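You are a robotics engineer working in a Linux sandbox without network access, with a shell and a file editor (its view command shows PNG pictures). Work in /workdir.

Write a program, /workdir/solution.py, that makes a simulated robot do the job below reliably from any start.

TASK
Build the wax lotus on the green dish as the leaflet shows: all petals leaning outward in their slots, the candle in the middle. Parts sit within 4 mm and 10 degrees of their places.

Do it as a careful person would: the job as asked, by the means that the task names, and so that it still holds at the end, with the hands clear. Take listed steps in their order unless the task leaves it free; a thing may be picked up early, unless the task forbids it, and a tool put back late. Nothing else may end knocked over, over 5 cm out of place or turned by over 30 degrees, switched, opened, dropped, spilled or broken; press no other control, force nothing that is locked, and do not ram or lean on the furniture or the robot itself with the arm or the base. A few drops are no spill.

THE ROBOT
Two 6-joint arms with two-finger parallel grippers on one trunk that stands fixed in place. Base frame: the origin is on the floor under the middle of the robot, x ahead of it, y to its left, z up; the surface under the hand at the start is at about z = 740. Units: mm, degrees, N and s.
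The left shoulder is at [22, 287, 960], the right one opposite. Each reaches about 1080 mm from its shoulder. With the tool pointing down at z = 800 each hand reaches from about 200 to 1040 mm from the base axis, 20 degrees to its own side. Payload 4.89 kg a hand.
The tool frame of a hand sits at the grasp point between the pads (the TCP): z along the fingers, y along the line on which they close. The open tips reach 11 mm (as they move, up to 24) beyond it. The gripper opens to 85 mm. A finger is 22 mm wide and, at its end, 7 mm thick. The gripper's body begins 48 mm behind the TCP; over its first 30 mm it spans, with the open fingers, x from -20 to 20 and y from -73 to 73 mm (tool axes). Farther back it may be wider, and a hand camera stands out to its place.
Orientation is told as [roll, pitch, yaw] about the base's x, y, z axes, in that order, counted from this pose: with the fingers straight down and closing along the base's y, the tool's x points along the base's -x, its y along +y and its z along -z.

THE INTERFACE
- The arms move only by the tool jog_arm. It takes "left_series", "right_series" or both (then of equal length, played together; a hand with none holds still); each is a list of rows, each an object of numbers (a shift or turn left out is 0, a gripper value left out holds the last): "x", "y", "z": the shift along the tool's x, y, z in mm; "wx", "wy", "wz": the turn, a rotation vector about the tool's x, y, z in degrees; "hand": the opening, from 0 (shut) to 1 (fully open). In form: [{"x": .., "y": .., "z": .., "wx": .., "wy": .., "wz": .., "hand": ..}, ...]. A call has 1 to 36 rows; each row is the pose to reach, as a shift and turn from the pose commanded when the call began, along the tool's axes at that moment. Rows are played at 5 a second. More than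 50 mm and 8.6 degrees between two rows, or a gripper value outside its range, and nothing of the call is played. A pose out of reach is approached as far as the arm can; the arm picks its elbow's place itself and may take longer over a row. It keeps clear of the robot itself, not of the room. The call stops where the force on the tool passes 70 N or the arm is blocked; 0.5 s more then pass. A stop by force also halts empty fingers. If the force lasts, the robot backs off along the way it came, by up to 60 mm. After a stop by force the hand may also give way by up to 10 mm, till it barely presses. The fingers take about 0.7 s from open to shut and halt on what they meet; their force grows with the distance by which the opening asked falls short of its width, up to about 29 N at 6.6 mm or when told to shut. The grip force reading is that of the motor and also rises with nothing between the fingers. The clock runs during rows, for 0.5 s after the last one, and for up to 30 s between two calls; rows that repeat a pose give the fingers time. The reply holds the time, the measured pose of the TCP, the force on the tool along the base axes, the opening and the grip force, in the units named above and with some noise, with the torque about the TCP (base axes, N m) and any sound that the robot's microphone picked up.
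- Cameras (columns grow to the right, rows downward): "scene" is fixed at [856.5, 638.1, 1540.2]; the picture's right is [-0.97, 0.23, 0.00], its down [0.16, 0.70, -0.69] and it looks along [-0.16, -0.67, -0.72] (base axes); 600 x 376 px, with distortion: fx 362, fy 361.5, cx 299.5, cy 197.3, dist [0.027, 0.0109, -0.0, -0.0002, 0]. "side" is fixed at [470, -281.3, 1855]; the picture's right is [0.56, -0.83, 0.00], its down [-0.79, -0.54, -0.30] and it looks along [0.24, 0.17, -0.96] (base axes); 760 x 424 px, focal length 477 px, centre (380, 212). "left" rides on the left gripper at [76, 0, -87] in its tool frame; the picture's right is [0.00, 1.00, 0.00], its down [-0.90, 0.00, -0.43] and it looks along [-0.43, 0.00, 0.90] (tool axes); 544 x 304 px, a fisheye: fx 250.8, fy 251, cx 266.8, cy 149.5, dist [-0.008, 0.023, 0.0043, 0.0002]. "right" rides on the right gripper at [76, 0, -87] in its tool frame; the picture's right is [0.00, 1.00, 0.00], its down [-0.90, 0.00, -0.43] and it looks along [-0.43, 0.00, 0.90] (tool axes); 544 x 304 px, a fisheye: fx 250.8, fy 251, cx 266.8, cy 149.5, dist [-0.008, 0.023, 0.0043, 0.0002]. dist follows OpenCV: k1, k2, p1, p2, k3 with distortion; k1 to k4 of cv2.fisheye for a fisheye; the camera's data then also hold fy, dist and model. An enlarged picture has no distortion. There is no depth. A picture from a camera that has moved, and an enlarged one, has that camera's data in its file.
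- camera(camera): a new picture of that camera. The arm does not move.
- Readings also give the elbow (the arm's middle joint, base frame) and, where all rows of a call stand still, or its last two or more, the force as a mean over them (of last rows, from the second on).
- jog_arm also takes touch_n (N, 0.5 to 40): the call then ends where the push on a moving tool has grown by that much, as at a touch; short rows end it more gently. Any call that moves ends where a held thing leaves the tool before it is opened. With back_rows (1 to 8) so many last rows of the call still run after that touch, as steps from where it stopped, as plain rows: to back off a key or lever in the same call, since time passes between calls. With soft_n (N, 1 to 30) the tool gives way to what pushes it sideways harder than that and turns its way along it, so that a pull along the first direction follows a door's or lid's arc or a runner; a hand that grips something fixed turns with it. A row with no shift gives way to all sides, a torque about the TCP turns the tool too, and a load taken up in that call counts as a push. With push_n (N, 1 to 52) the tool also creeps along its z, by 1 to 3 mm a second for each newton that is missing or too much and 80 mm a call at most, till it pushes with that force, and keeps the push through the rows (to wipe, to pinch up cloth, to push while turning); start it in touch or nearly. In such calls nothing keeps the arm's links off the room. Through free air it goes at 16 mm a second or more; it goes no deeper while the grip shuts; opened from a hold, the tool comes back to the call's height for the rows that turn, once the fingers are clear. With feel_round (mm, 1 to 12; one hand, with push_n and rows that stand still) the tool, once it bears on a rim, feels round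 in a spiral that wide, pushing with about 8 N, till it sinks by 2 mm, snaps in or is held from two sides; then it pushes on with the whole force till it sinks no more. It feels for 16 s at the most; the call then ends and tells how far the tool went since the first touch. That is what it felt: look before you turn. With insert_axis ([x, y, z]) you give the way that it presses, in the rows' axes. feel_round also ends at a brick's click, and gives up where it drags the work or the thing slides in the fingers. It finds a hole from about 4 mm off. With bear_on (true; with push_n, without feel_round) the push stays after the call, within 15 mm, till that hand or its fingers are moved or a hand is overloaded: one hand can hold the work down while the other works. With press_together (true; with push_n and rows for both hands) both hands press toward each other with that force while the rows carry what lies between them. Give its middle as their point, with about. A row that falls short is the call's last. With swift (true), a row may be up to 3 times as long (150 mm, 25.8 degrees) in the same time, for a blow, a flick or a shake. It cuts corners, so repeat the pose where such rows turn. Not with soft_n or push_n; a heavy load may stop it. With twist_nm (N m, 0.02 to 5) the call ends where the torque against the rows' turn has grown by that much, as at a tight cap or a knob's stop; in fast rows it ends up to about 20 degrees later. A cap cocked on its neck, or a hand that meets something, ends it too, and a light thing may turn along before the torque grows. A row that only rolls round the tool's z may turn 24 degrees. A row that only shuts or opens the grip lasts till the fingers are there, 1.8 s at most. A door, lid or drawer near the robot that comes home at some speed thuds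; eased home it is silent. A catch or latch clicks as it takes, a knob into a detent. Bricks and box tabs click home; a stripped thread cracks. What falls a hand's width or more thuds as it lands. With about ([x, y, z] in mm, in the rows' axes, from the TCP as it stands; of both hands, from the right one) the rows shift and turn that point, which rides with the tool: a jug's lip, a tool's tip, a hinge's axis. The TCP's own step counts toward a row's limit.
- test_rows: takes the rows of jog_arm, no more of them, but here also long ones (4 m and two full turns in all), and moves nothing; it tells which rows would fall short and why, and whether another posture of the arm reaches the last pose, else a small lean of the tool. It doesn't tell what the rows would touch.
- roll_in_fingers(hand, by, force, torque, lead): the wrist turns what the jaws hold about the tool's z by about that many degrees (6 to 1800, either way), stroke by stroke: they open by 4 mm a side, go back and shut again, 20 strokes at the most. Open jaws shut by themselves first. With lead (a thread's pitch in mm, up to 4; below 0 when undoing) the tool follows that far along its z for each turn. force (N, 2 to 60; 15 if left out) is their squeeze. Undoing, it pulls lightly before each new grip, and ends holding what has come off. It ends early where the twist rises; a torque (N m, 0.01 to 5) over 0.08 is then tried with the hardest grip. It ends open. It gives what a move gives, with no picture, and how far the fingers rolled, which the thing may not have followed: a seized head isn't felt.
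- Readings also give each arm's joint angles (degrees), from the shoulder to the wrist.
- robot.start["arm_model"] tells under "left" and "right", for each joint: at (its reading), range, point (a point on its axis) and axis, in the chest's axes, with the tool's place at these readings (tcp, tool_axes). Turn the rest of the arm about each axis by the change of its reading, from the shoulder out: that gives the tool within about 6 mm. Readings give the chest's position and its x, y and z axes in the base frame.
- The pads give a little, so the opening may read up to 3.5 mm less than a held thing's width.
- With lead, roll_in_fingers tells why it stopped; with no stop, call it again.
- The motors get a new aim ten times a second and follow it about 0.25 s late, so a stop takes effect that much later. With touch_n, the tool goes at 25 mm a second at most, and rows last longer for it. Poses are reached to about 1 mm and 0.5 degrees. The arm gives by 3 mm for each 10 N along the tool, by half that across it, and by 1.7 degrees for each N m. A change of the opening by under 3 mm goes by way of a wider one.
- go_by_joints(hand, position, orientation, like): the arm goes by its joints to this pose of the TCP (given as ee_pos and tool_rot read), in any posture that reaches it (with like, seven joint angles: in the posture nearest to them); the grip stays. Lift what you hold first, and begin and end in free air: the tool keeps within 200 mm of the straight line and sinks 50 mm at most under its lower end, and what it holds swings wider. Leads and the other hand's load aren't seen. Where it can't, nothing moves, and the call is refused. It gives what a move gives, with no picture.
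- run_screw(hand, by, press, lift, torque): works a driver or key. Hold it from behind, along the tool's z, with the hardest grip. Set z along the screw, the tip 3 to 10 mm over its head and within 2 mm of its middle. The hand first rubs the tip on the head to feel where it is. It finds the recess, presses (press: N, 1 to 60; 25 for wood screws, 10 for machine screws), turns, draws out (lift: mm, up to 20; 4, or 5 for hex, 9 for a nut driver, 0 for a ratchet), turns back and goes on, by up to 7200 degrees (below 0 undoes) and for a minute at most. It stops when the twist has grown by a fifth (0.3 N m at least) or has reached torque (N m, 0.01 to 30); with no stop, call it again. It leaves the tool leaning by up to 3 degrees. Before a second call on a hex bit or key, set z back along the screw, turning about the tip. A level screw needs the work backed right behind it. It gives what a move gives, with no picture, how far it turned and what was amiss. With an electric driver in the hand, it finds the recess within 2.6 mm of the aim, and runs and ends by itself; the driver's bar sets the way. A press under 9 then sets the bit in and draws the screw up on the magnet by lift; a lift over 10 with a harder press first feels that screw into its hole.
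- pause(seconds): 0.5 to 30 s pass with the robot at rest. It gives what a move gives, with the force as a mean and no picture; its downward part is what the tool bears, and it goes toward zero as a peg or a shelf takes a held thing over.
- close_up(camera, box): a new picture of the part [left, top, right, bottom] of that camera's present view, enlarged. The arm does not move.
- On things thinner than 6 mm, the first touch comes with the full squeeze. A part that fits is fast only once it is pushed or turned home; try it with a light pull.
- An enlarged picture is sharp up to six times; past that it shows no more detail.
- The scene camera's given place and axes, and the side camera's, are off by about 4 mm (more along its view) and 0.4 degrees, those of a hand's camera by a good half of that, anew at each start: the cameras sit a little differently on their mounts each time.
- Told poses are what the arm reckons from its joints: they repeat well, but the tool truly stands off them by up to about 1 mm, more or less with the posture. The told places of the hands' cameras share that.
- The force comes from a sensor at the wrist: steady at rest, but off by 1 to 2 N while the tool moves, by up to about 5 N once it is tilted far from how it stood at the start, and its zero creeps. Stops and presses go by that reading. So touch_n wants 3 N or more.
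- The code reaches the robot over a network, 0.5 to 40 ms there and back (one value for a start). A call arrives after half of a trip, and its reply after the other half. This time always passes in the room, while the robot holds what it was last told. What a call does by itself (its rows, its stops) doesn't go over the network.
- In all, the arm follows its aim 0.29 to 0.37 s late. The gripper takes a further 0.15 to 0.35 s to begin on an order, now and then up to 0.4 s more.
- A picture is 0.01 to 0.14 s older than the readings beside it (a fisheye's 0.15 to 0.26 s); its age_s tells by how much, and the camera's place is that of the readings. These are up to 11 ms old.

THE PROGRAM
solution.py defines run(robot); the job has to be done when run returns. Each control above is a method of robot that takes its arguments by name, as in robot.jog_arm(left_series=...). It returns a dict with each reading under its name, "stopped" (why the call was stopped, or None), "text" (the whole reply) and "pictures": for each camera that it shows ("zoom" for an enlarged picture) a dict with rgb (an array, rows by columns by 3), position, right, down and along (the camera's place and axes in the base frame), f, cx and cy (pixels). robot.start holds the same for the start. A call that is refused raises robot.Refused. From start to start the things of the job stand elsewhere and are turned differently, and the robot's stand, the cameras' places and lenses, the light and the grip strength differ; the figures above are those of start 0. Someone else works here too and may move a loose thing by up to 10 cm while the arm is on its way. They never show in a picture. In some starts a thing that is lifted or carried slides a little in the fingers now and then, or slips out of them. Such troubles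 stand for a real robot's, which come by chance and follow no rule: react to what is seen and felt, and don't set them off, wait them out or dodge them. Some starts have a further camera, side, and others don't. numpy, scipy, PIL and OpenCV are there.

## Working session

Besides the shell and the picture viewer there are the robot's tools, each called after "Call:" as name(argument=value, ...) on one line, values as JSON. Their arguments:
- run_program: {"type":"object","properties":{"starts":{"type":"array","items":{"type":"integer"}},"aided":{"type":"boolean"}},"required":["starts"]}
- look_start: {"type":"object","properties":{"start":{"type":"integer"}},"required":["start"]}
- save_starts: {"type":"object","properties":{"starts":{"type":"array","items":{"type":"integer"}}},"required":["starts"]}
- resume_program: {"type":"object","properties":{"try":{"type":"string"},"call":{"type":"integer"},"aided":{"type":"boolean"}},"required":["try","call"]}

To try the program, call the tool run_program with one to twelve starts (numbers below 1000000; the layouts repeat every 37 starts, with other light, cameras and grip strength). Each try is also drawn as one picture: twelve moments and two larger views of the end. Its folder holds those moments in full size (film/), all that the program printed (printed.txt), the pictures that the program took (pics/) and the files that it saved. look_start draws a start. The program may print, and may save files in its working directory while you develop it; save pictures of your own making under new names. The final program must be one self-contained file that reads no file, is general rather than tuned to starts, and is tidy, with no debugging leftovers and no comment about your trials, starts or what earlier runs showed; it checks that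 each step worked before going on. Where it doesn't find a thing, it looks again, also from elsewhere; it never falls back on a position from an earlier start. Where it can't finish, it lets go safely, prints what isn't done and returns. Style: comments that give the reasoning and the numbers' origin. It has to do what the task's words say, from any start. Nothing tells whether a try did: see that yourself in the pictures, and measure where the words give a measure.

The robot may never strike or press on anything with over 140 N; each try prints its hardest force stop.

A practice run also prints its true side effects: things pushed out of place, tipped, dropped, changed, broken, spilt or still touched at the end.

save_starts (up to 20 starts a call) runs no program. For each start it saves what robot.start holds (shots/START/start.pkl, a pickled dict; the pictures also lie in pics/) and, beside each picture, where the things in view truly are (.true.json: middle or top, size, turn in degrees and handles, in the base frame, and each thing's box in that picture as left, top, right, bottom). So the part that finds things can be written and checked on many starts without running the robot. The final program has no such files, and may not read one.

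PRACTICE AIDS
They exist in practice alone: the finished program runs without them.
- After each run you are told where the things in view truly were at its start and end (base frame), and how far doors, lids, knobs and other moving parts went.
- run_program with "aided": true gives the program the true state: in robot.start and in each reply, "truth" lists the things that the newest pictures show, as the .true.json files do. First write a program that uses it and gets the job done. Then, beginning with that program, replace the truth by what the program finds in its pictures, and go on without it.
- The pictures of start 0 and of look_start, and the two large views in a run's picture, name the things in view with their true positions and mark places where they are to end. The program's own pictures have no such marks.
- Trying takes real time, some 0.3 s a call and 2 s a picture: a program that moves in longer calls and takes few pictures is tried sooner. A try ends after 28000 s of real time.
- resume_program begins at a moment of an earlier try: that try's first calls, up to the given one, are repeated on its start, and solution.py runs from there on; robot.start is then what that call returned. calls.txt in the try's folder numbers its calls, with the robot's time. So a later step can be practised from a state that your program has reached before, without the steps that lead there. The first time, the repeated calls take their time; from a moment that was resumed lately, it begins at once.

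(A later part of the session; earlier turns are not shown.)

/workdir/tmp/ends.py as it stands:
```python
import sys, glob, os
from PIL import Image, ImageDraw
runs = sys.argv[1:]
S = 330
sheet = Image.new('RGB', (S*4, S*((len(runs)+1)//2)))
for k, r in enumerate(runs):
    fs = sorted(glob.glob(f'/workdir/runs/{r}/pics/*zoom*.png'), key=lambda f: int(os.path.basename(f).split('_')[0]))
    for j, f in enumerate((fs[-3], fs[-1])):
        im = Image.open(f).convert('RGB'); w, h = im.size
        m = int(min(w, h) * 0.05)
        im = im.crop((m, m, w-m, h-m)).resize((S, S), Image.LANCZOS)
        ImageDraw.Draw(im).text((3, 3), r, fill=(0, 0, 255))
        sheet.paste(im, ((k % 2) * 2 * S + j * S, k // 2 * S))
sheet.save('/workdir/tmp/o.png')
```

View /workdir/tmp/o.png

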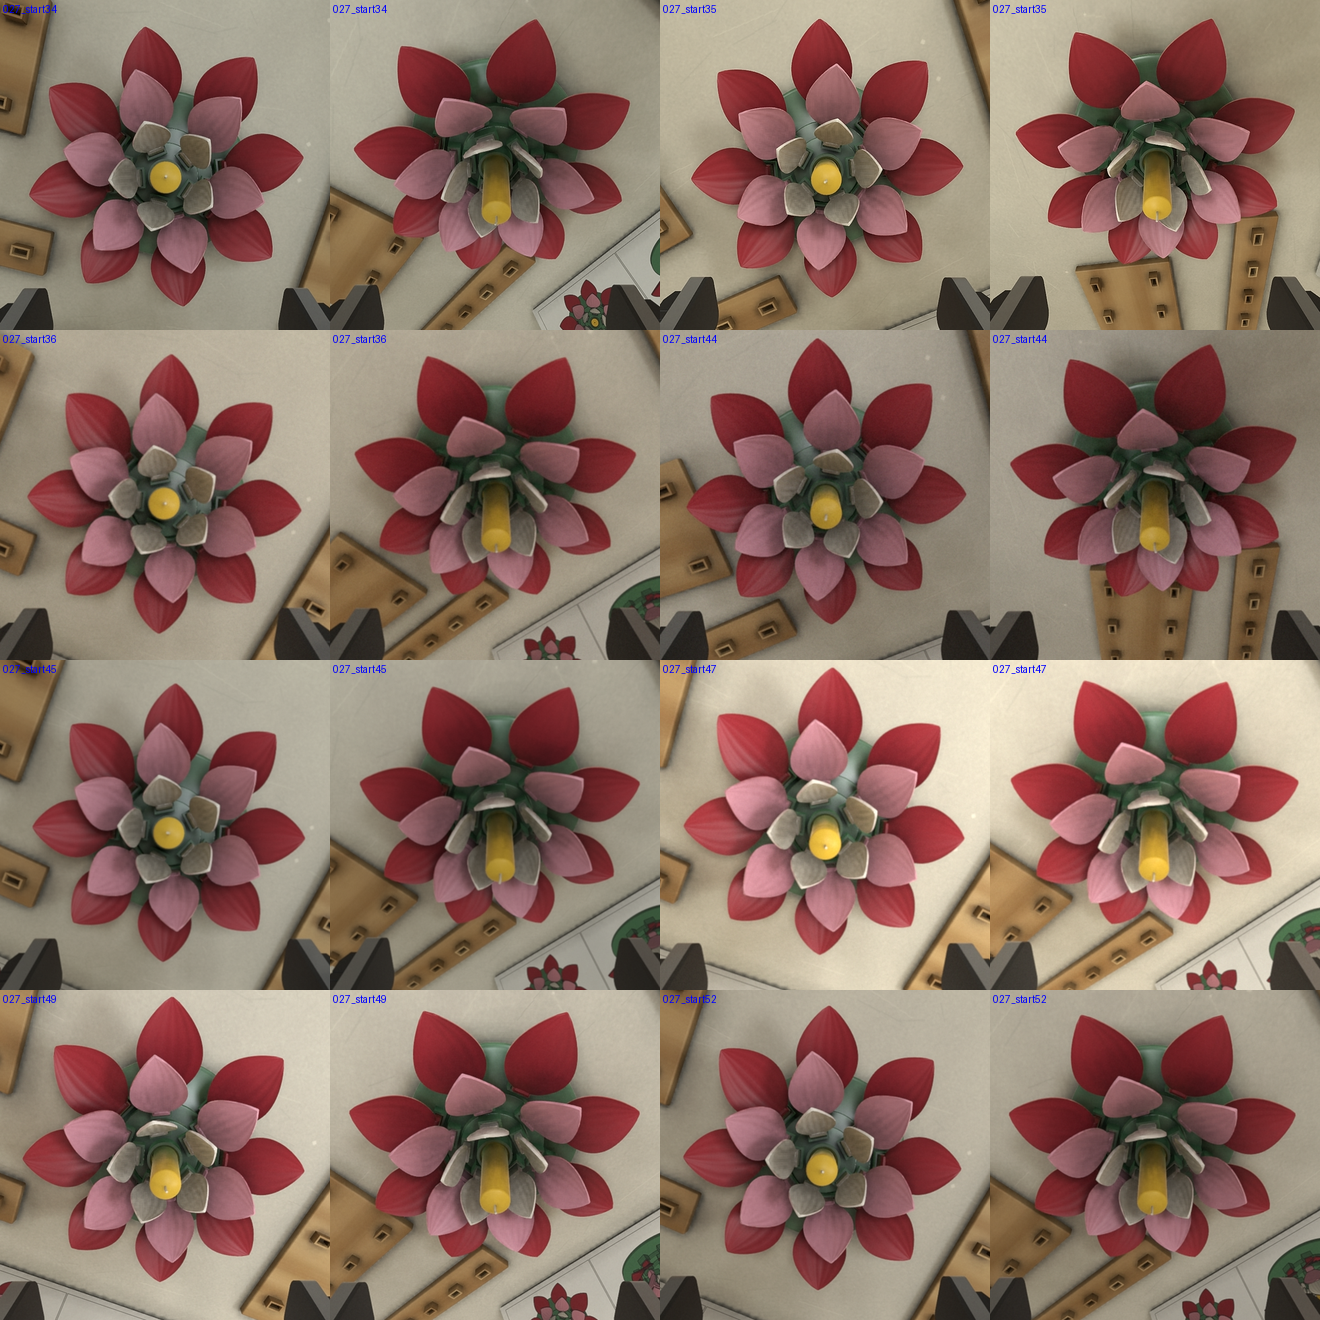

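Call:
run_program(starts=[55,57,58,60,61,63,64,370029])

```text
start 55: the program ran to its end; ended at 1421 s after 718 calls; force stops 0; side effects: none; picture: runs/028_start55/film.png
truly, at the start (base frame, mm): large red petal middle [671.0, 426.0, 742.0], turned 150.0 degrees; large red petal middle [491.0, 193.0, 742.0], turned -12.0 degrees; large red petal middle [504.0, -14.0, 742.0], turned 162.0 degrees; large red petal middle [832.0, 30.0, 742.0], turned 118.0 degrees; large red petal middle [622.0, 303.0, 748.0], turned 172.0 degrees; large red petal middle [950.0, 295.0, 742.0], turned 29.0 degrees; large red petal middle [845.0, 214.0, 749.0], turned 118.0 degrees; large red petal middle [857.0, 135.0, 743.0], turned -6.0 degrees; medium pink petal middle [536.0, -417.0, 742.0], turned -34.0 degrees; medium pink petal middle [553.0, -230.0, 748.0], turned -107.0 degrees; medium pink petal middle [608.0, -347.0, 756.0], turned 154.0 degrees; medium pink petal middle [726.0, -232.0, 744.0], turned 6.0 degrees; medium pink petal middle [867.0, -508.0, 742.0], turned -161.0 degrees; medium pink petal middle [586.0, -132.0, 742.0], turned -50.0 degrees; small white petal middle [701.0, 64.0, 743.0], turned -100.0 degrees; small white petal middle [703.0, -455.0, 743.0], turned 170.0 degrees
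truly, at the end (base frame, mm): large red petal middle [622.0, -13.0, 779.0], turned 67.0 degrees; large red petal middle [733.0, -124.0, 779.0], turned -158.0 degrees; large red petal middle [668.0, 33.0, 779.0], turned 22.0 degrees; large red petal middle [779.0, -12.0, 779.0], turned -68.0 degrees; large red petal middle [668.0, -124.0, 779.0], turned 157.0 degrees; large red petal middle [733.0, 33.0, 779.0], turned -23.0 degrees; large red petal middle [622.0, -78.0, 779.0], turned 112.0 degrees; large red petal middle [779.0, -78.0, 779.0], turned -113.0 degrees; medium pink petal middle [751.0, -16.0, 795.0], turned -60.0 degrees; medium pink petal middle [650.0, -74.0, 795.0], turned 120.0 degrees; medium pink petal middle [650.0, -16.0, 795.0], turned 60.0 degrees; medium pink petal middle [751.0, -75.0, 795.0], turned -120.0 degrees; medium pink petal middle [701.0, -104.0, 795.0], turned 180.0 degrees; medium pink petal middle [700.0, 13.0, 795.0], turned 0.0 degrees; small white petal middle [710.0, -15.0, 803.0], turned -18.0 degrees; small white petal middle [675.0, -64.0, 803.0], turned 126.0 degrees
found {'red': 8, 'pink': 6, 'white': 5, 'candle': 1}
laying a white part down elsewhere
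red part 1 is in place
laying a pink part down elsewhere
red part 2 is in place
red part 3 is in place
red part 4 is in place
red part 5 is in place
red part 6 is in place
red part 7 is in place
laying a red part down elsewhere
red part 8 is in place
pink part 9 is in place
pink part 10 is in place
pink part 11 is in place
pink part 12 is in place
pink part 13 is in place
pink part 14 is in place
white part 15 is in place
white part 16 is in place
white part 17 is in place
white part 18 is in place
white part 19 is in place
candle part 20 is in place
the lotus is built

start 57: the program ran to its end; ended at 1530 s after 763 calls; force stops 0; side effects: none; picture: runs/028_start57/film.png
truly, at the start (base frame, mm): large red petal middle [893.0, 166.0, 743.0], turned -27.0 degrees; large red petal middle [869.0, 363.0, 754.0], turned 160.0 degrees; large red petal middle [930.0, 290.0, 742.0], turned 31.0 degrees; large red petal middle [746.0, 148.0, 743.0], turned -64.0 degrees; large red petal middle [649.0, 192.0, 754.0], turned -69.0 degrees; large red petal middle [973.0, 394.0, 742.0], turned -11.0 degrees; large red petal middle [496.0, 236.0, 742.0], turned 110.0 degrees; large red petal middle [706.0, 470.0, 742.0], turned -12.0 degrees; medium pink petal middle [647.0, -284.0, 748.0], turned -94.0 degrees; medium pink petal middle [498.0, -44.0, 742.0], turned 91.0 degrees; medium pink petal middle [593.0, -138.0, 742.0], turned -2.0 degrees; medium pink petal middle [870.0, 44.0, 742.0], turned 139.0 degrees; medium pink petal middle [704.0, -411.0, 742.0], turned -77.0 degrees; medium pink petal middle [690.0, -313.0, 759.0], turned 87.0 degrees; small white petal middle [796.0, -419.0, 743.0], turned -147.0 degrees; small white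 petal middle [650.0, -7.0, 750.0], turned -110.0 degrees
truly, at the end (base frame, mm): large red petal middle [783.0, -73.0, 779.0], turned -158.0 degrees; large red petal middle [718.0, 83.0, 779.0], turned 22.0 degrees; large red petal middle [829.0, 38.0, 779.0], turned -68.0 degrees; large red petal middle [783.0, 84.0, 779.0], turned -23.0 degrees; large red petal middle [672.0, -27.0, 779.0], turned 112.0 degrees; large red petal middle [672.0, 38.0, 779.0], turned 67.0 degrees; large red petal middle [718.0, -73.0, 779.0], turned 157.0 degrees; large red petal middle [829.0, -27.0, 779.0], turned -113.0 degrees; medium pink petal middle [801.0, -24.0, 795.0], turned -120.0 degrees; medium pink petal middle [750.0, -54.0, 795.0], turned 180.0 degrees; medium pink petal middle [801.0, 34.0, 795.0], turned -60.0 degrees; medium pink petal middle [700.0, -24.0, 795.0], turned 120.0 degrees; medium pink petal middle [751.0, 64.0, 795.0], turned 0.0 degrees; medium pink petal middle [700.0, 34.0, 795.0], turned 60.0 degrees; small white petal middle [761.0, 35.0, 803.0], turned -18.0 degrees; small white petal middle [783.0, 5.0, 803.0], turned -90.0 degrees
found {'red': 8, 'pink': 6, 'white': 5, 'candle': 1}
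laying a white part down elsewhere
laying a pink part down elsewhere
red part 1 is in place
red part 2 is in place
red part 3 is in place
red part 4 is in place
red part 5 is in place
red part 6 is in place
trouble: the red part has left the fingers
red part 7 is in place
laying a red part down elsewhere
red part 8 is in place
pink part 9 is in place
pink part 10 is in place
pink part 11 is in place
pink part 12 is in place
pink part 13 is in place
pink part 14 is in place
white part 15 is in place
white part 16 is in place
white part 17 is in place
laying a white part down elsewhere
white part 18 is in place
laying a white part down elsewhere
white part 19 is in place
candle part 20 is in place
the lotus is built

start 58: the program ran to its end; ended at 1438 s after 719 calls; force stops 0; side effects: none; picture: runs/028_start58/film.png
truly, at the start (base frame, mm): large red petal middle [692.0, 295.0, 742.0], turned 82.0 degrees; large red petal middle [462.0, 121.0, 742.0], turned -17.0 degrees; large red petal middle [813.0, 332.0, 742.0], turned 110.0 degrees; large red petal middle [399.0, -110.0, 742.0], turned 155.0 degrees; large red petal middle [671.0, 62.0, 750.0], turned 62.0 degrees; large red petal middle [873.0, 220.0, 742.0], turned -59.0 degrees; large red petal middle [794.0, -12.0, 742.0], turned -96.0 degrees; large red petal middle [537.0, 194.0, 748.0], turned -154.0 degrees; medium pink petal middle [584.0, -356.0, 760.0], turned 97.0 degrees; medium pink petal middle [898.0, -395.0, 742.0], turned 165.0 degrees; medium pink petal middle [447.0, -343.0, 742.0], turned -28.0 degrees; medium pink petal middle [524.0, 20.0, 742.0], turned -70.0 degrees; medium pink petal middle [498.0, -151.0, 742.0], turned 159.0 degrees; medium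 pink petal middle [425.0, -454.0, 742.0], turned -173.0 degrees; small white petal middle [800.0, -251.0, 743.0], turned -131.0 degrees; small white petal middle [625.0, -502.0, 743.0], turned 169.0 degrees
truly, at the end (base frame, mm): large red petal middle [618.0, -174.0, 779.0], turned 157.0 degrees; large red petal middle [683.0, -173.0, 779.0], turned -158.0 degrees; large red petal middle [729.0, -127.0, 779.0], turned -113.0 degrees; large red petal middle [572.0, -128.0, 779.0], turned 112.0 degrees; large red petal middle [572.0, -63.0, 779.0], turned 67.0 degrees; large red petal middle [729.0, -62.0, 779.0], turned -68.0 degrees; large red petal middle [683.0, -17.0, 779.0], turned -23.0 degrees; large red petal middle [618.0, -17.0, 779.0], turned 22.0 degrees; medium pink petal middle [701.0, -66.0, 795.0], turned -60.0 degrees; medium pink petal middle [600.0, -125.0, 795.0], turned 120.0 degrees; medium pink petal middle [650.0, -37.0, 795.0], turned 0.0 degrees; medium pink petal middle [600.0, -66.0, 795.0], turned 60.0 degrees; medium pink petal middle [650.0, -154.0, 795.0], turned 180.0 degrees; medium pink petal middle [701.0, -124.0, 795.0], turned -120.0 degrees; small white petal middle [625.0, -76.0, 803.0], turned 54.0 degrees; small white petal middle [660.0, -126.0, 803.0], turned -162.0 degrees
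found {'red': 8, 'pink': 6, 'white': 5, 'candle': 1}
red part 1 is in place
laying a pink part down elsewhere
red part 2 is in place
red part 3 is in place
red part 4 is in place
red part 5 is in place
red part 6 is in place
red part 7 is in place
laying a red part down elsewhere
red part 8 is in place
pink part 9 is in place
pink part 10 is in place
pink part 11 is in place
pink part 12 is in place
pink part 13 is in place
pink part 14 is in place
white part 15 is in place
white part 16 is in place
white part 17 is in place
white part 18 is in place
laying a white part down elsewhere
white part 19 is in place
candle part 20 is in place
the lotus is built

start 60: the program ran to its end; ended at 1298 s after 641 calls; force stops 0; side effects: none; picture: runs/028_start60/film.png
truly, at the start (base frame, mm): large red petal middle [440.0, 209.0, 742.0], turned 124.0 degrees; large red petal middle [657.0, 172.0, 748.0], turned -5.0 degrees; large red petal middle [769.0, 417.0, 742.0], turned -162.0 degrees; large red petal middle [858.0, 128.0, 742.0], turned -82.0 degrees; large red petal middle [851.0, 470.0, 742.0], turned 99.0 degrees; large red petal middle [751.0, 189.0, 749.0], turned 37.0 degrees; large red petal middle [565.0, 202.0, 742.0], turned -176.0 degrees; large red petal middle [541.0, -8.0, 742.0], turned 170.0 degrees; medium pink petal middle [538.0, -187.0, 742.0], turned -43.0 degrees; medium pink petal middle [633.0, -415.0, 742.0], turned 10.0 degrees; medium pink petal middle [694.0, -316.0, 759.0], turned -131.0 degrees; medium pink petal middle [438.0, -38.0, 742.0], turned 150.0 degrees; medium pink petal middle [745.0, -408.0, 742.0], turned -67.0 degrees; medium pink petal middle [517.0, -389.0, 742.0], turned 56.0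 degrees; small white petal middle [897.0, -376.0, 743.0], turned -23.0 degrees; small white petal middle [763.0, -202.0, 743.0], turned -33.0 degrees
truly, at the end (base frame, mm): large red petal middle [779.0, -28.0, 779.0], turned -113.0 degrees; large red petal middle [668.0, 83.0, 779.0], turned 22.0 degrees; large red petal middle [733.0, -74.0, 779.0], turned -158.0 degrees; large red petal middle [668.0, -74.0, 779.0], turned 157.0 degrees; large red petal middle [733.0, 83.0, 779.0], turned -23.0 degrees; large red petal middle [622.0, 37.0, 779.0], turned 67.0 degrees; large red petal middle [622.0, -28.0, 779.0], turned 112.0 degrees; large red petal middle [779.0, 37.0, 779.0], turned -68.0 degrees; medium pink petal middle [650.0, 34.0, 795.0], turned 60.0 degrees; medium pink petal middle [700.0, 63.0, 795.0], turned 0.0 degrees; medium pink petal middle [700.0, -54.0, 795.0], turned 180.0 degrees; medium pink petal middle [751.0, 34.0, 795.0], turned -60.0 degrees; medium pink petal middle [751.0, -24.0, 795.0], turned -120.0 degrees; medium pink petal middle [650.0, -25.0, 795.0], turned 120.0 degrees; small white petal middle [675.0, -14.0, 803.0], turned 126.0 degrees; small white petal middle [733.0, 5.0, 803.0], turned -90.0 degrees
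found {'red': 8, 'pink': 6, 'white': 5, 'candle': 1}
red part 1 is in place
red part 2 is in place
red part 3 is in place
red part 4 is in place
red part 5 is in place
red part 6 is in place
red part 7 is in place
laying a red part down elsewhere
laying a red part down elsewhere
red part 8 is in place
pink part 9 is in place
pink part 10 is in place
pink part 11 is in place
pink part 12 is in place
pink part 13 is in place
pink part 14 is in place
white part 15 is in place
white part 16 is in place
white part 17 is in place
white part 18 is in place
white part 19 is in place
candle part 20 is in place
the lotus is built

start 61: the program ran to its end; ended at 1471 s after 713 calls; force stops 0; side effects: none; picture: runs/028_start61/film.png
truly, at the start (base frame, mm): large red petal middle [1080.0, 302.0, 742.0], turned -51.0 degrees; large red petal middle [554.0, -17.0, 742.0], turned -16.0 degrees; large red petal middle [775.0, 198.0, 754.0], turned -30.0 degrees; large red petal middle [503.0, 151.0, 742.0], turned 34.0 degrees; large red petal middle [634.0, 364.0, 742.0], turned 27.0 degrees; large red petal middle [969.0, 272.0, 742.0], turned 79.0 degrees; large red petal middle [841.0, 497.0, 742.0], turned 39.0 degrees; large red petal middle [875.0, 67.0, 742.0], turned 77.0 degrees; medium pink petal middle [645.0, -389.0, 742.0], turned -4.0 degrees; medium pink petal middle [784.0, -480.0, 742.0], turned -177.0 degrees; medium pink petal middle [573.0, -134.0, 742.0], turned 147.0 degrees; medium pink petal middle [847.0, -432.0, 742.0], turned 178.0 degrees; medium pink petal middle [487.0, -165.0, 742.0], turned 48.0 degrees; medium pink petal middle [950.0, -300.0, 742.0], turned 161.0 degrees; small white petal middle [634.0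, -57.0, 743.0], turned -155.0 degrees; small white petal middle [844.0, -309.0, 753.0], turned -103.0 degrees
truly, at the end (base frame, mm): large red petal middle [672.0, 37.0, 779.0], turned 67.0 degrees; large red petal middle [672.0, -28.0, 779.0], turned 112.0 degrees; large red petal middle [718.0, 83.0, 779.0], turned 22.0 degrees; large red petal middle [783.0, -74.0, 779.0], turned -158.0 degrees; large red petal middle [718.0, -73.0, 779.0], turned 157.0 degrees; large red petal middle [829.0, -28.0, 779.0], turned -113.0 degrees; large red petal middle [783.0, 83.0, 779.0], turned -23.0 degrees; large red petal middle [829.0, 38.0, 779.0], turned -68.0 degrees; medium pink petal middle [801.0, -24.0, 795.0], turned -120.0 degrees; medium pink petal middle [750.0, 63.0, 795.0], turned 0.0 degrees; medium pink petal middle [801.0, 34.0, 795.0], turned -60.0 degrees; medium pink petal middle [700.0, -24.0, 795.0], turned 120.0 degrees; medium pink petal middle [700.0, 34.0, 795.0], turned 60.0 degrees; medium pink petal middle [750.0, -54.0, 795.0], turned 180.0 degrees; small white petal middle [725.0, -14.0, 803.0], turned 126.0 degrees; small white petal middle [725.0, 24.0, 803.0], turned 54.0 degrees
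found {'red': 8, 'pink': 6, 'white': 5, 'candle': 1}
laying a white part down elsewhere
red part 1 is in place
laying a white part down elsewhere
red part 2 is in place
red part 3 is in place
red part 4 is in place
red part 5 is in place
red part 6 is in place
red part 7 is in place
laying a red part down elsewhere
red part 8 is in place
pink part 9 is in place
pink part 10 is in place
pink part 11 is in place
pink part 12 is in place
pink part 13 is in place
pink part 14 is in place
white part 15 is in place
white part 16 is in place
white part 17 is in place
white part 18 is in place
laying a white part down elsewhere
white part 19 is in place
candle part 20 is in place
the lotus is built

start 63: the program ran to its end; ended at 1414 s after 698 calls; force stops 0; side effects: none; picture: runs/028_start63/film.png
truly, at the start (base frame, mm): large red petal middle [518.0, 127.0, 742.0], turned -174.0 degrees; large red petal middle [634.0, 197.0, 749.0], turned -21.0 degrees; large red petal middle [745.0, 350.0, 777.0], turned -90.0 degrees; large red petal middle [657.0, 508.0, 742.0], turned -14.0 degrees; large red petal middle [760.0, 130.0, 742.0], turned -160.0 degrees; large red petal middle [643.0, 392.0, 743.0], turned 94.0 degrees; large red petal middle [837.0, 88.0, 742.0], turned -174.0 degrees; large red petal middle [450.0, 278.0, 742.0], turned 17.0 degrees; medium pink petal middle [525.0, -439.0, 742.0], turned 128.0 degrees; medium pink petal middle [747.0, -327.0, 749.0], turned -99.0 degrees; medium pink petal middle [621.0, -303.0, 755.0], turned 44.0 degrees; medium pink petal middle [543.0, -34.0, 742.0], turned 93.0 degrees; medium pink petal middle [528.0, -144.0, 742.0], turned 153.0 degrees; medium pink petal middle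 [559.0, -274.0, 742.0], turned -170.0 degrees; small white petal middle [563.0, 80.0, 743.0], turned 70.0 degrees; small white petal middle [788.0, -404.0, 743.0], turned -135.0 degrees
truly, at the end (base frame, mm): large red petal middle [622.0, -28.0, 779.0], turned 112.0 degrees; large red petal middle [622.0, 38.0, 779.0], turned 67.0 degrees; large red petal middle [733.0, -74.0, 779.0], turned -158.0 degrees; large red petal middle [779.0, -28.0, 779.0], turned -113.0 degrees; large red petal middle [779.0, 37.0, 779.0], turned -68.0 degrees; large red petal middle [733.0, 83.0, 779.0], turned -23.0 degrees; large red petal middle [668.0, 83.0, 779.0], turned 22.0 degrees; large red petal middle [668.0, -73.0, 779.0], turned 157.0 degrees; medium pink petal middle [650.0, -25.0, 795.0], turned 120.0 degrees; medium pink petal middle [700.0, 63.0, 795.0], turned 0.0 degrees; medium pink petal middle [751.0, -24.0, 795.0], turned -120.0 degrees; medium pink petal middle [751.0, 34.0, 795.0], turned -60.0 degrees; medium pink petal middle [700.0, -54.0, 795.0], turned 180.0 degrees; medium pink petal middle [650.0, 34.0, 795.0], turned 60.0 degrees; small white petal middle [733.0, 5.0, 803.0], turned -90.0 degrees; small white petal middle [711.0, -26.0, 803.0], turned -162.0 degrees
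found {'red': 8, 'pink': 6, 'white': 5, 'candle': 1}
red part 1 is in place
red part 2 is in place
red part 3 is in place
red part 4 is in place
red part 5 is in place
red part 6 is in place
red part 7 is in place
laying a red part down elsewhere
red part 8 is in place
pink part 9 is in place
pink part 10 is in place
pink part 11 is in place
pink part 12 is in place
pink part 13 is in place
pink part 14 is in place
white part 15 is in place
white part 16 is in place
white part 17 is in place
white part 18 is in place
white part 19 is in place
candle part 20 is in place
the lotus is built

start 64: the program ran to its end; ended at 1471 s after 734 calls; force stops 0; side effects: none; picture: runs/028_start64/film.png
truly, at the start (base frame, mm): large red petal middle [619.0, 258.0, 748.0], turned -72.0 degrees; large red petal middle [627.0, 135.0, 754.0], turned 38.0 degrees; large red petal middle [971.0, 314.0, 742.0], turned 2.0 degrees; large red petal middle [494.0, 11.0, 743.0], turned -173.0 degrees; large red petal middle [848.0, -34.0, 742.0], turned -60.0 degrees; large red petal middle [899.0, 232.0, 742.0], turned -153.0 degrees; large red petal middle [672.0, 404.0, 742.0], turned -58.0 degrees; large red petal middle [854.0, 90.0, 742.0], turned -18.0 degrees; medium pink petal middle [544.0, -157.0, 742.0], turned -133.0 degrees; medium pink petal middle [513.0, -43.0, 742.0], turned -26.0 degrees; medium pink petal middle [757.0, -393.0, 749.0], turned -90.0 degrees; medium pink petal middle [958.0, -347.0, 742.0], turned -7.0 degrees; medium pink petal middle [659.0, -183.0, 742.0], turned -124.0 degrees; medium pink petal middle [467.0, -302.0, 742.0], turned 108.0 degrees; small white petal middle [748.0, 103.0, 749.0], turned -32.0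 degrees; small white petal middle [693.0, -491.0, 743.0], turned 162.0 degrees
truly, at the end (base frame, mm): large red petal middle [733.0, -123.0, 779.0], turned -157.0 degrees; large red petal middle [668.0, 33.0, 779.0], turned 23.0 degrees; large red petal middle [733.0, 33.0, 779.0], turned -22.0 degrees; large red petal middle [622.0, -13.0, 779.0], turned 68.0 degrees; large red petal middle [779.0, -13.0, 779.0], turned -67.0 degrees; large red petal middle [779.0, -77.0, 779.0], turned -112.0 degrees; large red petal middle [668.0, -124.0, 779.0], turned 158.0 degrees; large red petal middle [622.0, -77.0, 779.0], turned 113.0 degrees; medium pink petal middle [701.0, -104.0, 795.0], turned -180.0 degrees; medium pink petal middle [751.0, -74.0, 795.0], turned -120.0 degrees; medium pink petal middle [650.0, -16.0, 795.0], turned 60.0 degrees; medium pink petal middle [650.0, -75.0, 795.0], turned 120.0 degrees; medium pink petal middle [751.0, -16.0, 795.0], turned -60.0 degrees; medium pink petal middle [700.0, 14.0, 795.0], turned 0.0 degrees; small white petal middle [733.0, -45.0, 803.0], turned -90.0 degrees; small white petal middle [675.0, -26.0, 803.0], turned 54.0 degrees
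found {'red': 8, 'pink': 6, 'white': 5, 'candle': 1}
laying a pink part down elsewhere
red part 1 is in place
laying a white part down elsewhere
trouble: the grasp on the white part failed
red part 2 is in place
red part 3 is in place
red part 4 is in place
red part 5 is in place
red part 6 is in place
red part 7 is in place
laying a pink part down elsewhere
red part 8 is in place
pink part 9 is in place
pink part 10 is in place
pink part 11 is in place
pink part 12 is in place
pink part 13 is in place
pink part 14 is in place
white part 15 is in place
white part 16 is in place
white part 17 is in place
white part 18 is in place
pushing a white part into the open
laying a white part down elsewhere
white part 19 is in place
candle part 20 is in place
the lotus is built

start 370029: the program ran to its end; ended at 1604 s after 807 calls; force stops 0; side effects: none; picture: runs/028_start370029/film.png
truly, at the start (base frame, mm): large red petal middle [446.0, 308.0, 742.0], turned 69.0 degrees; large red petal middle [536.0, 214.0, 748.0], turned -19.0 degrees; large red petal middle [457.0, 70.0, 742.0], turned 15.0 degrees; large red petal middle [787.0, 192.0, 749.0], turned 35.0 degrees; large red petal middle [695.0, 200.0, 777.0], turned -90.0 degrees; large red petal middle [787.0, 339.0, 754.0], turned 44.0 degrees; large red petal middle [908.0, 308.0, 742.0], turned -56.0 degrees; large red petal middle [661.0, 367.0, 754.0], turned -179.0 degrees; medium pink petal middle [542.0, -220.0, 749.0], turned 73.0 degrees; medium pink petal middle [551.0, -444.0, 742.0], turned 74.0 degrees; medium pink petal middle [389.0, -209.0, 742.0], turned -112.0 degrees; medium pink petal middle [922.0, -236.0, 742.0], turned 11.0 degrees; medium pink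 petal middle [801.0, 3.0, 742.0], turned -105.0 degrees; medium pink petal middle [495.0, -99.0, 742.0], turned 98.0 degrees; small white petal middle [733.0, -254.0, 751.0], turned -138.0 degrees; small white petal middle [703.0, -441.0, 743.0], turned -130.0 degrees
truly, at the end (base frame, mm): large red petal middle [572.0, 38.0, 779.0], turned 67.0 degrees; large red petal middle [683.0, -73.0, 779.0], turned -158.0 degrees; large red petal middle [618.0, 83.0, 779.0], turned 22.0 degrees; large red petal middle [572.0, -27.0, 779.0], turned 112.0 degrees; large red petal middle [729.0, 37.0, 779.0], turned -68.0 degrees; large red petal middle [618.0, -74.0, 779.0], turned 157.0 degrees; large red petal middle [729.0, -28.0, 779.0], turned -113.0 degrees; large red petal middle [683.0, 83.0, 779.0], turned -23.0 degrees; medium pink petal middle [701.0, -25.0, 795.0], turned -120.0 degrees; medium pink petal middle [650.0, 63.0, 795.0], turned 0.0 degrees; medium pink petal middle [600.0, 34.0, 795.0], turned 60.0 degrees; medium pink petal middle [600.0, -24.0, 795.0], turned 120.0 degrees; medium pink petal middle [651.0, -54.0, 795.0], turned 180.0 degrees; medium pink petal middle [701.0, 34.0, 795.0], turned -60.0 degrees; small white petal middle [624.0, 23.0, 803.0], turned 54.0 degrees; small white petal middle [625.0, -14.0, 803.0], turned 126.0 degrees
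found {'red': 8, 'pink': 6, 'white': 5, 'candle': 1}
laying a pink part down elsewhere
red part 1 is in place
red part 2 is in place
red part 3 is in place
red part 4 is in place
red part 5 is in place
red part 6 is in place
red part 7 is in place
red part 8 is in place
pink part 9 is in place
pink part 10 is in place
pink part 11 is in place
pink part 12 is in place
pink part 13 is in place
laying a pink part down elsewhere
pink part 14 is in place
white part 15 is in place
white part 16 is in place
white part 17 is in place
white part 18 is in place
pushing a white part into the open
pushing a white part into the open
pushing a white part into the open
pushing a white part into the open
laying a white part down elsewhere
trouble: the white part has left the fingers
white part 19 is in place
candle part 20 is in place
the lotus is built
```

```bash
cd /workdir; cmp solution.py runs/028_start55/solution.py && echo same; python tmp/ends.py 028_start55 028_start57 028_start58 028_start60 028_start61 028_start63 028_start64 028_start370029; grep -c "left the fingers" runs/02[78]_start*/printed.txt; grep -h trouble runs/02[78]_start*/printed.txt | sort | uniq -c
```

```text
same
runs/027_start34/printed.txt:0
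runs/027_start35/printed.txt:1
runs/027_start36/printed.txt:0
runs/027_start44/printed.txt:1
runs/027_start45/printed.txt:0
runs/027_start47/printed.txt:0
runs/027_start49/printed.txt:0
runs/027_start52/printed.txt:3
runs/028_start370029/printed.txt:1
runs/028_start55/printed.txt:0
runs/028_start57/printed.txt:1
runs/028_start58/printed.txt:0
runs/028_start60/printed.txt:0
runs/028_start61/printed.txt:0
runs/028_start63/printed.txt:0
runs/028_start64/printed.txt:0
      2 trouble: the grasp on the pink part failed
      2 trouble: the grasp on the white part failed
      2 trouble: the pink part has left the fingers
      4 trouble: the red part has left the fingers
      1 trouble: the white part has left the fingers
      1 trouble: the white part is out of reach
```

View /workdir/tmp/o.png

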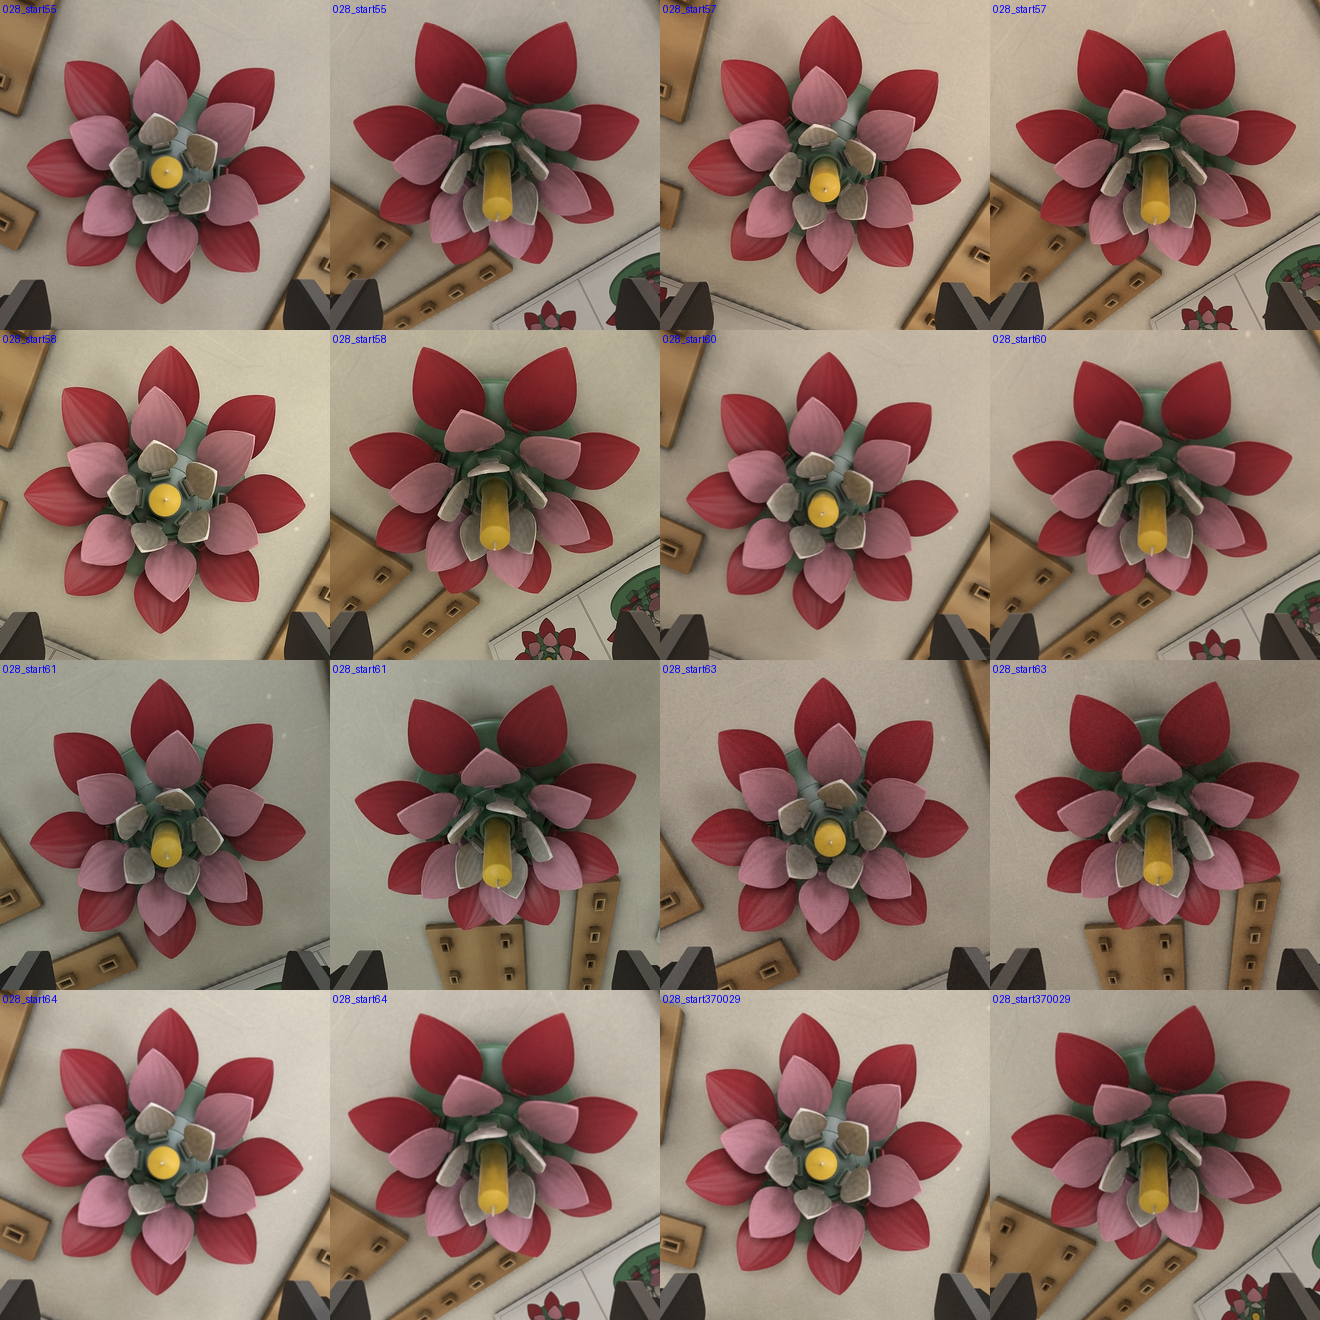

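```bash
cd /workdir; grep -n -i -E "debug|truth|open\(|imwrite|imread|pickle|\.save|np\.load|todo|start [0-9]|\btrial|earlier run|practice" solution.py; echo "--- prints:"; grep -n "print(" solution.py; echo "--- end:"; tail -110 solution.py
```

```text
915:    trials = []
918:        chosen = trials[0].views if trials and np.linalg.norm(trials[0].middle - thing.middle) < 25 else \
921:            trials.append(fit(thing, chosen, (5, 3.5, 2), pace=4.))
922:    trials = [fit(t, t.views, (2.5, 1.5, 1)) for t in sorted(trials, key=likelihood)[-3:]]
923:    best = max((t for t in trials if t.lowest > TABLE - 5), key=likelihood, default=None)
1953:            trial = hand.fit_load(views, (5, 2, 5, 8, 12, 8), slide)
1954:            if trial.quality > max(best.quality, near.quality + 0.15):
1955:                best = trial
--- prints:
1816:        print('found', {kind: len(self.loose(kind)) for kind in COUNTS})
1905:            print(f'a {part.kind} part is not in its place')
2121:        print(f'laying a {part.kind} part down elsewhere')
2133:        print(f'pushing a {part.kind} part into the open')
2163:                    print(f'{part.kind} part {len(self.built())} is in place')
2274:                print('trouble:', str(trouble)[:120])
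2300:                print('trouble:', str(trouble)[:120])
2325:        print('the lotus is built')
2328:        print(f'not done ({reason}); parts missing from the dish: {missing}')
--- end:
    def empty_hands(self):
        """Lay down what the hands still hold and park them. Returns the places where parts may now lie."""
        places = []
        for hand in sorted(self.hands, key=lambda hand: hand.part is not None):
            if hand.part:
                hand.grip(0)
                if hand.width > 1:
                    hand.go(hand.raised(hand.aim), step=8)
                    self.put_down(hand)
                else:
                    self.things.remove(hand.part)
                    hand.part = None
                places.append(hand.pose.p)
            self.park(hand)
        return places

    def survey(self, shift):
        self.inspect()
        self.take_stock([view for hand in self.hands for view in self.sweep(hand, shift)])

    def recover(self, place, streak):
        """After a trouble, look anew where things may have changed; if troubles follow each other, everywhere."""
        places = [hand.pose.p for hand in self.hands if hand.part]
        at_dish = any(self.from_dish(point) < 170 for point in places)
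        places = self.empty_hands() or [place]
        if streak % 3 == 0:
            self.survey((40, -40)[streak % 2])
        elif at_dish:
            self.inspect()
        for point in places:
            self.search(point)

    def look_for(self, kind, attempt):
        """Look for missing parts: where something unexplained was seen, in and under the flower, and everywhere."""
        around = self.dish.pose.p + [0 * UP, *(rot_z(bearing) @ [105, 0, 0] for bearing in (50, -50, 180, 115, -115))]
        doubts = list(around) * (attempt % 3 == 2) + [place for seen, place in self.doubts if seen == kind]
        while doubts and not self.loose(kind):
            place = doubts.pop()
            doubts = [other for other in doubts if np.linalg.norm(other - place) > 80]
            self.search(place)
        if self.free_slots(kind) and not self.loose(kind):
            self.survey((0, 40, -40)[attempt % 3])

    def first_look(self):
        """Calibrate both cameras and survey the table."""
        for shift in (0, 40, -40):
            try:
                views = []
                for hand in self.hands:
                    self.calibrate(hand)
                    views += self.sweep(hand, shift)
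                return self.take_stock(views)
            except self.setbacks as trouble:
                print('trouble:', str(trouble)[:120])
        raise Lost('the table could not be surveyed')

    def build(self):
        """Fill the slots ring by ring, in the leaflet's order, till a last look finds all in place."""
        streak, searches, place = 0, 0, self.dish.pose.p
        for _ in range(90):                             # 20 steps do it where nothing is in the way
            try:
                if streak:
                    self.recover(place, streak)
                if self.outdated:
                    self.survey(0)
                kind = next((kind for kind in COUNTS if self.free_slots(kind)), None)
                if kind is None:
                    if self.inspect():
                        return
                elif self.loose(kind):
                    method, part = self.next_move(kind)
                    place = part.middle
                    method(part)
                elif (searches := searches + 1) < 8:
                    self.look_for(kind, searches)
                else:
                    raise Lost(f'a {kind} part is nowhere to be found')
                streak = 0
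            except self.setbacks as trouble:
                print('trouble:', str(trouble)[:120])
                streak += 1
                if streak > 10:
                    break
        raise Lost('too many steps have failed')

    def finish(self):
        """Leave the hands empty and clear of the work. With no free patch in reach, a part is set down on the spot."""
        for _ in range(2):
            try:
                return self.empty_hands()
            except self.setbacks:
                for hand in self.hands:
                    if hand.part:
                        hand.move(hand.aim.shifted(UP * (TABLE - hand.carried().lowest)), step=4, touch_n=4)
                        hand.grip(min(85, hand.width + 15))
                        hand.part = None
                    hand.move(hand.raised(hand.aim), step=15)


def run(robot):
    job = Job(robot)
    try:
        job.first_look()
        job.build()
        print('the lotus is built')
    except Lost as reason:
        missing = {kind: len(job.free_slots(kind)) for kind in COUNTS} if job.dish else COUNTS
        print(f'not done ({reason}); parts missing from the dish: {missing}')
    finally:
        job.finish()
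```

View /workdir/runs/028_start370029/film.png

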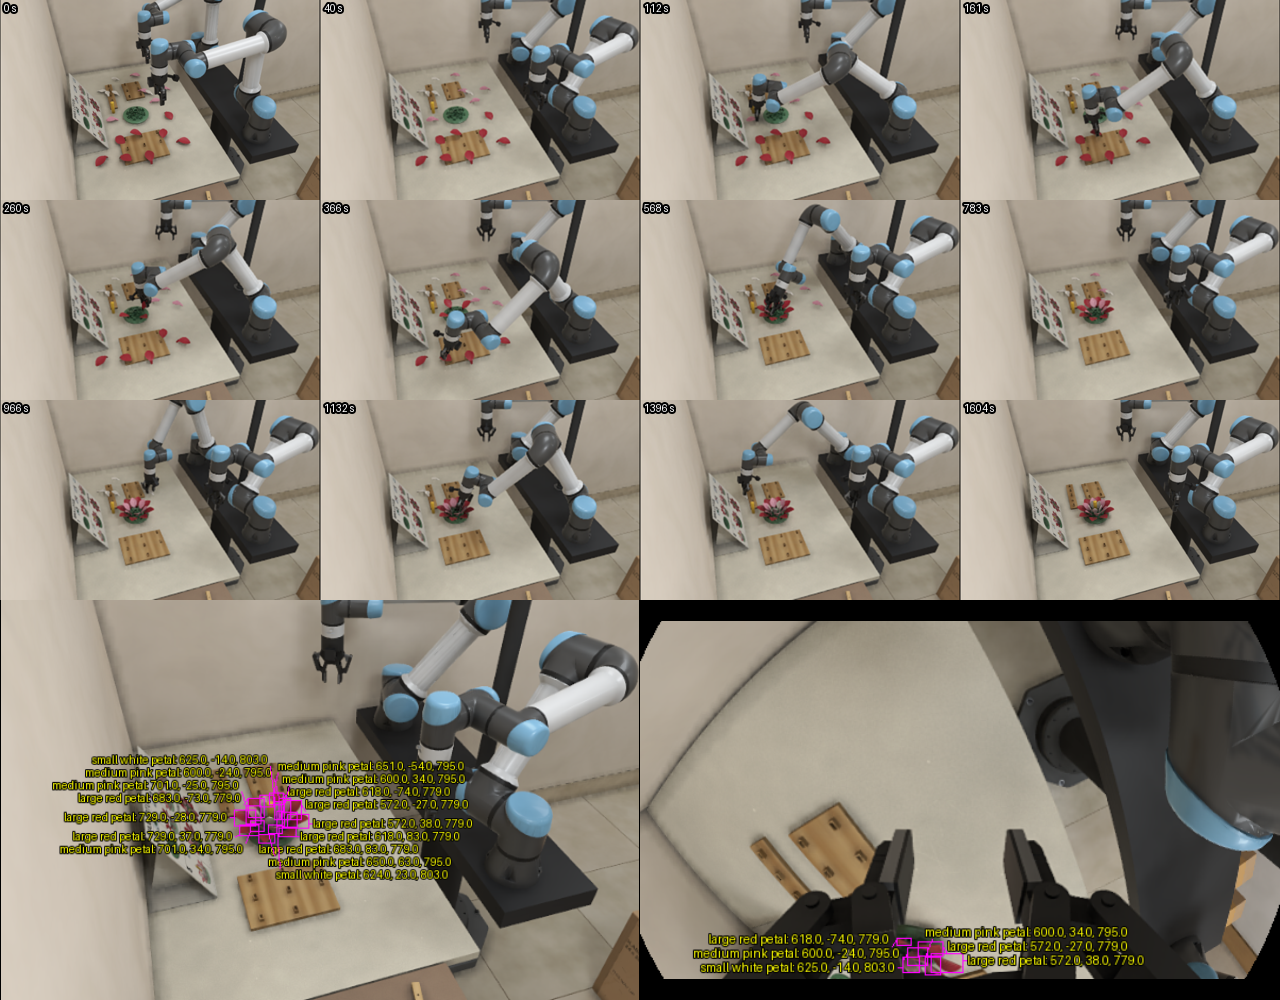

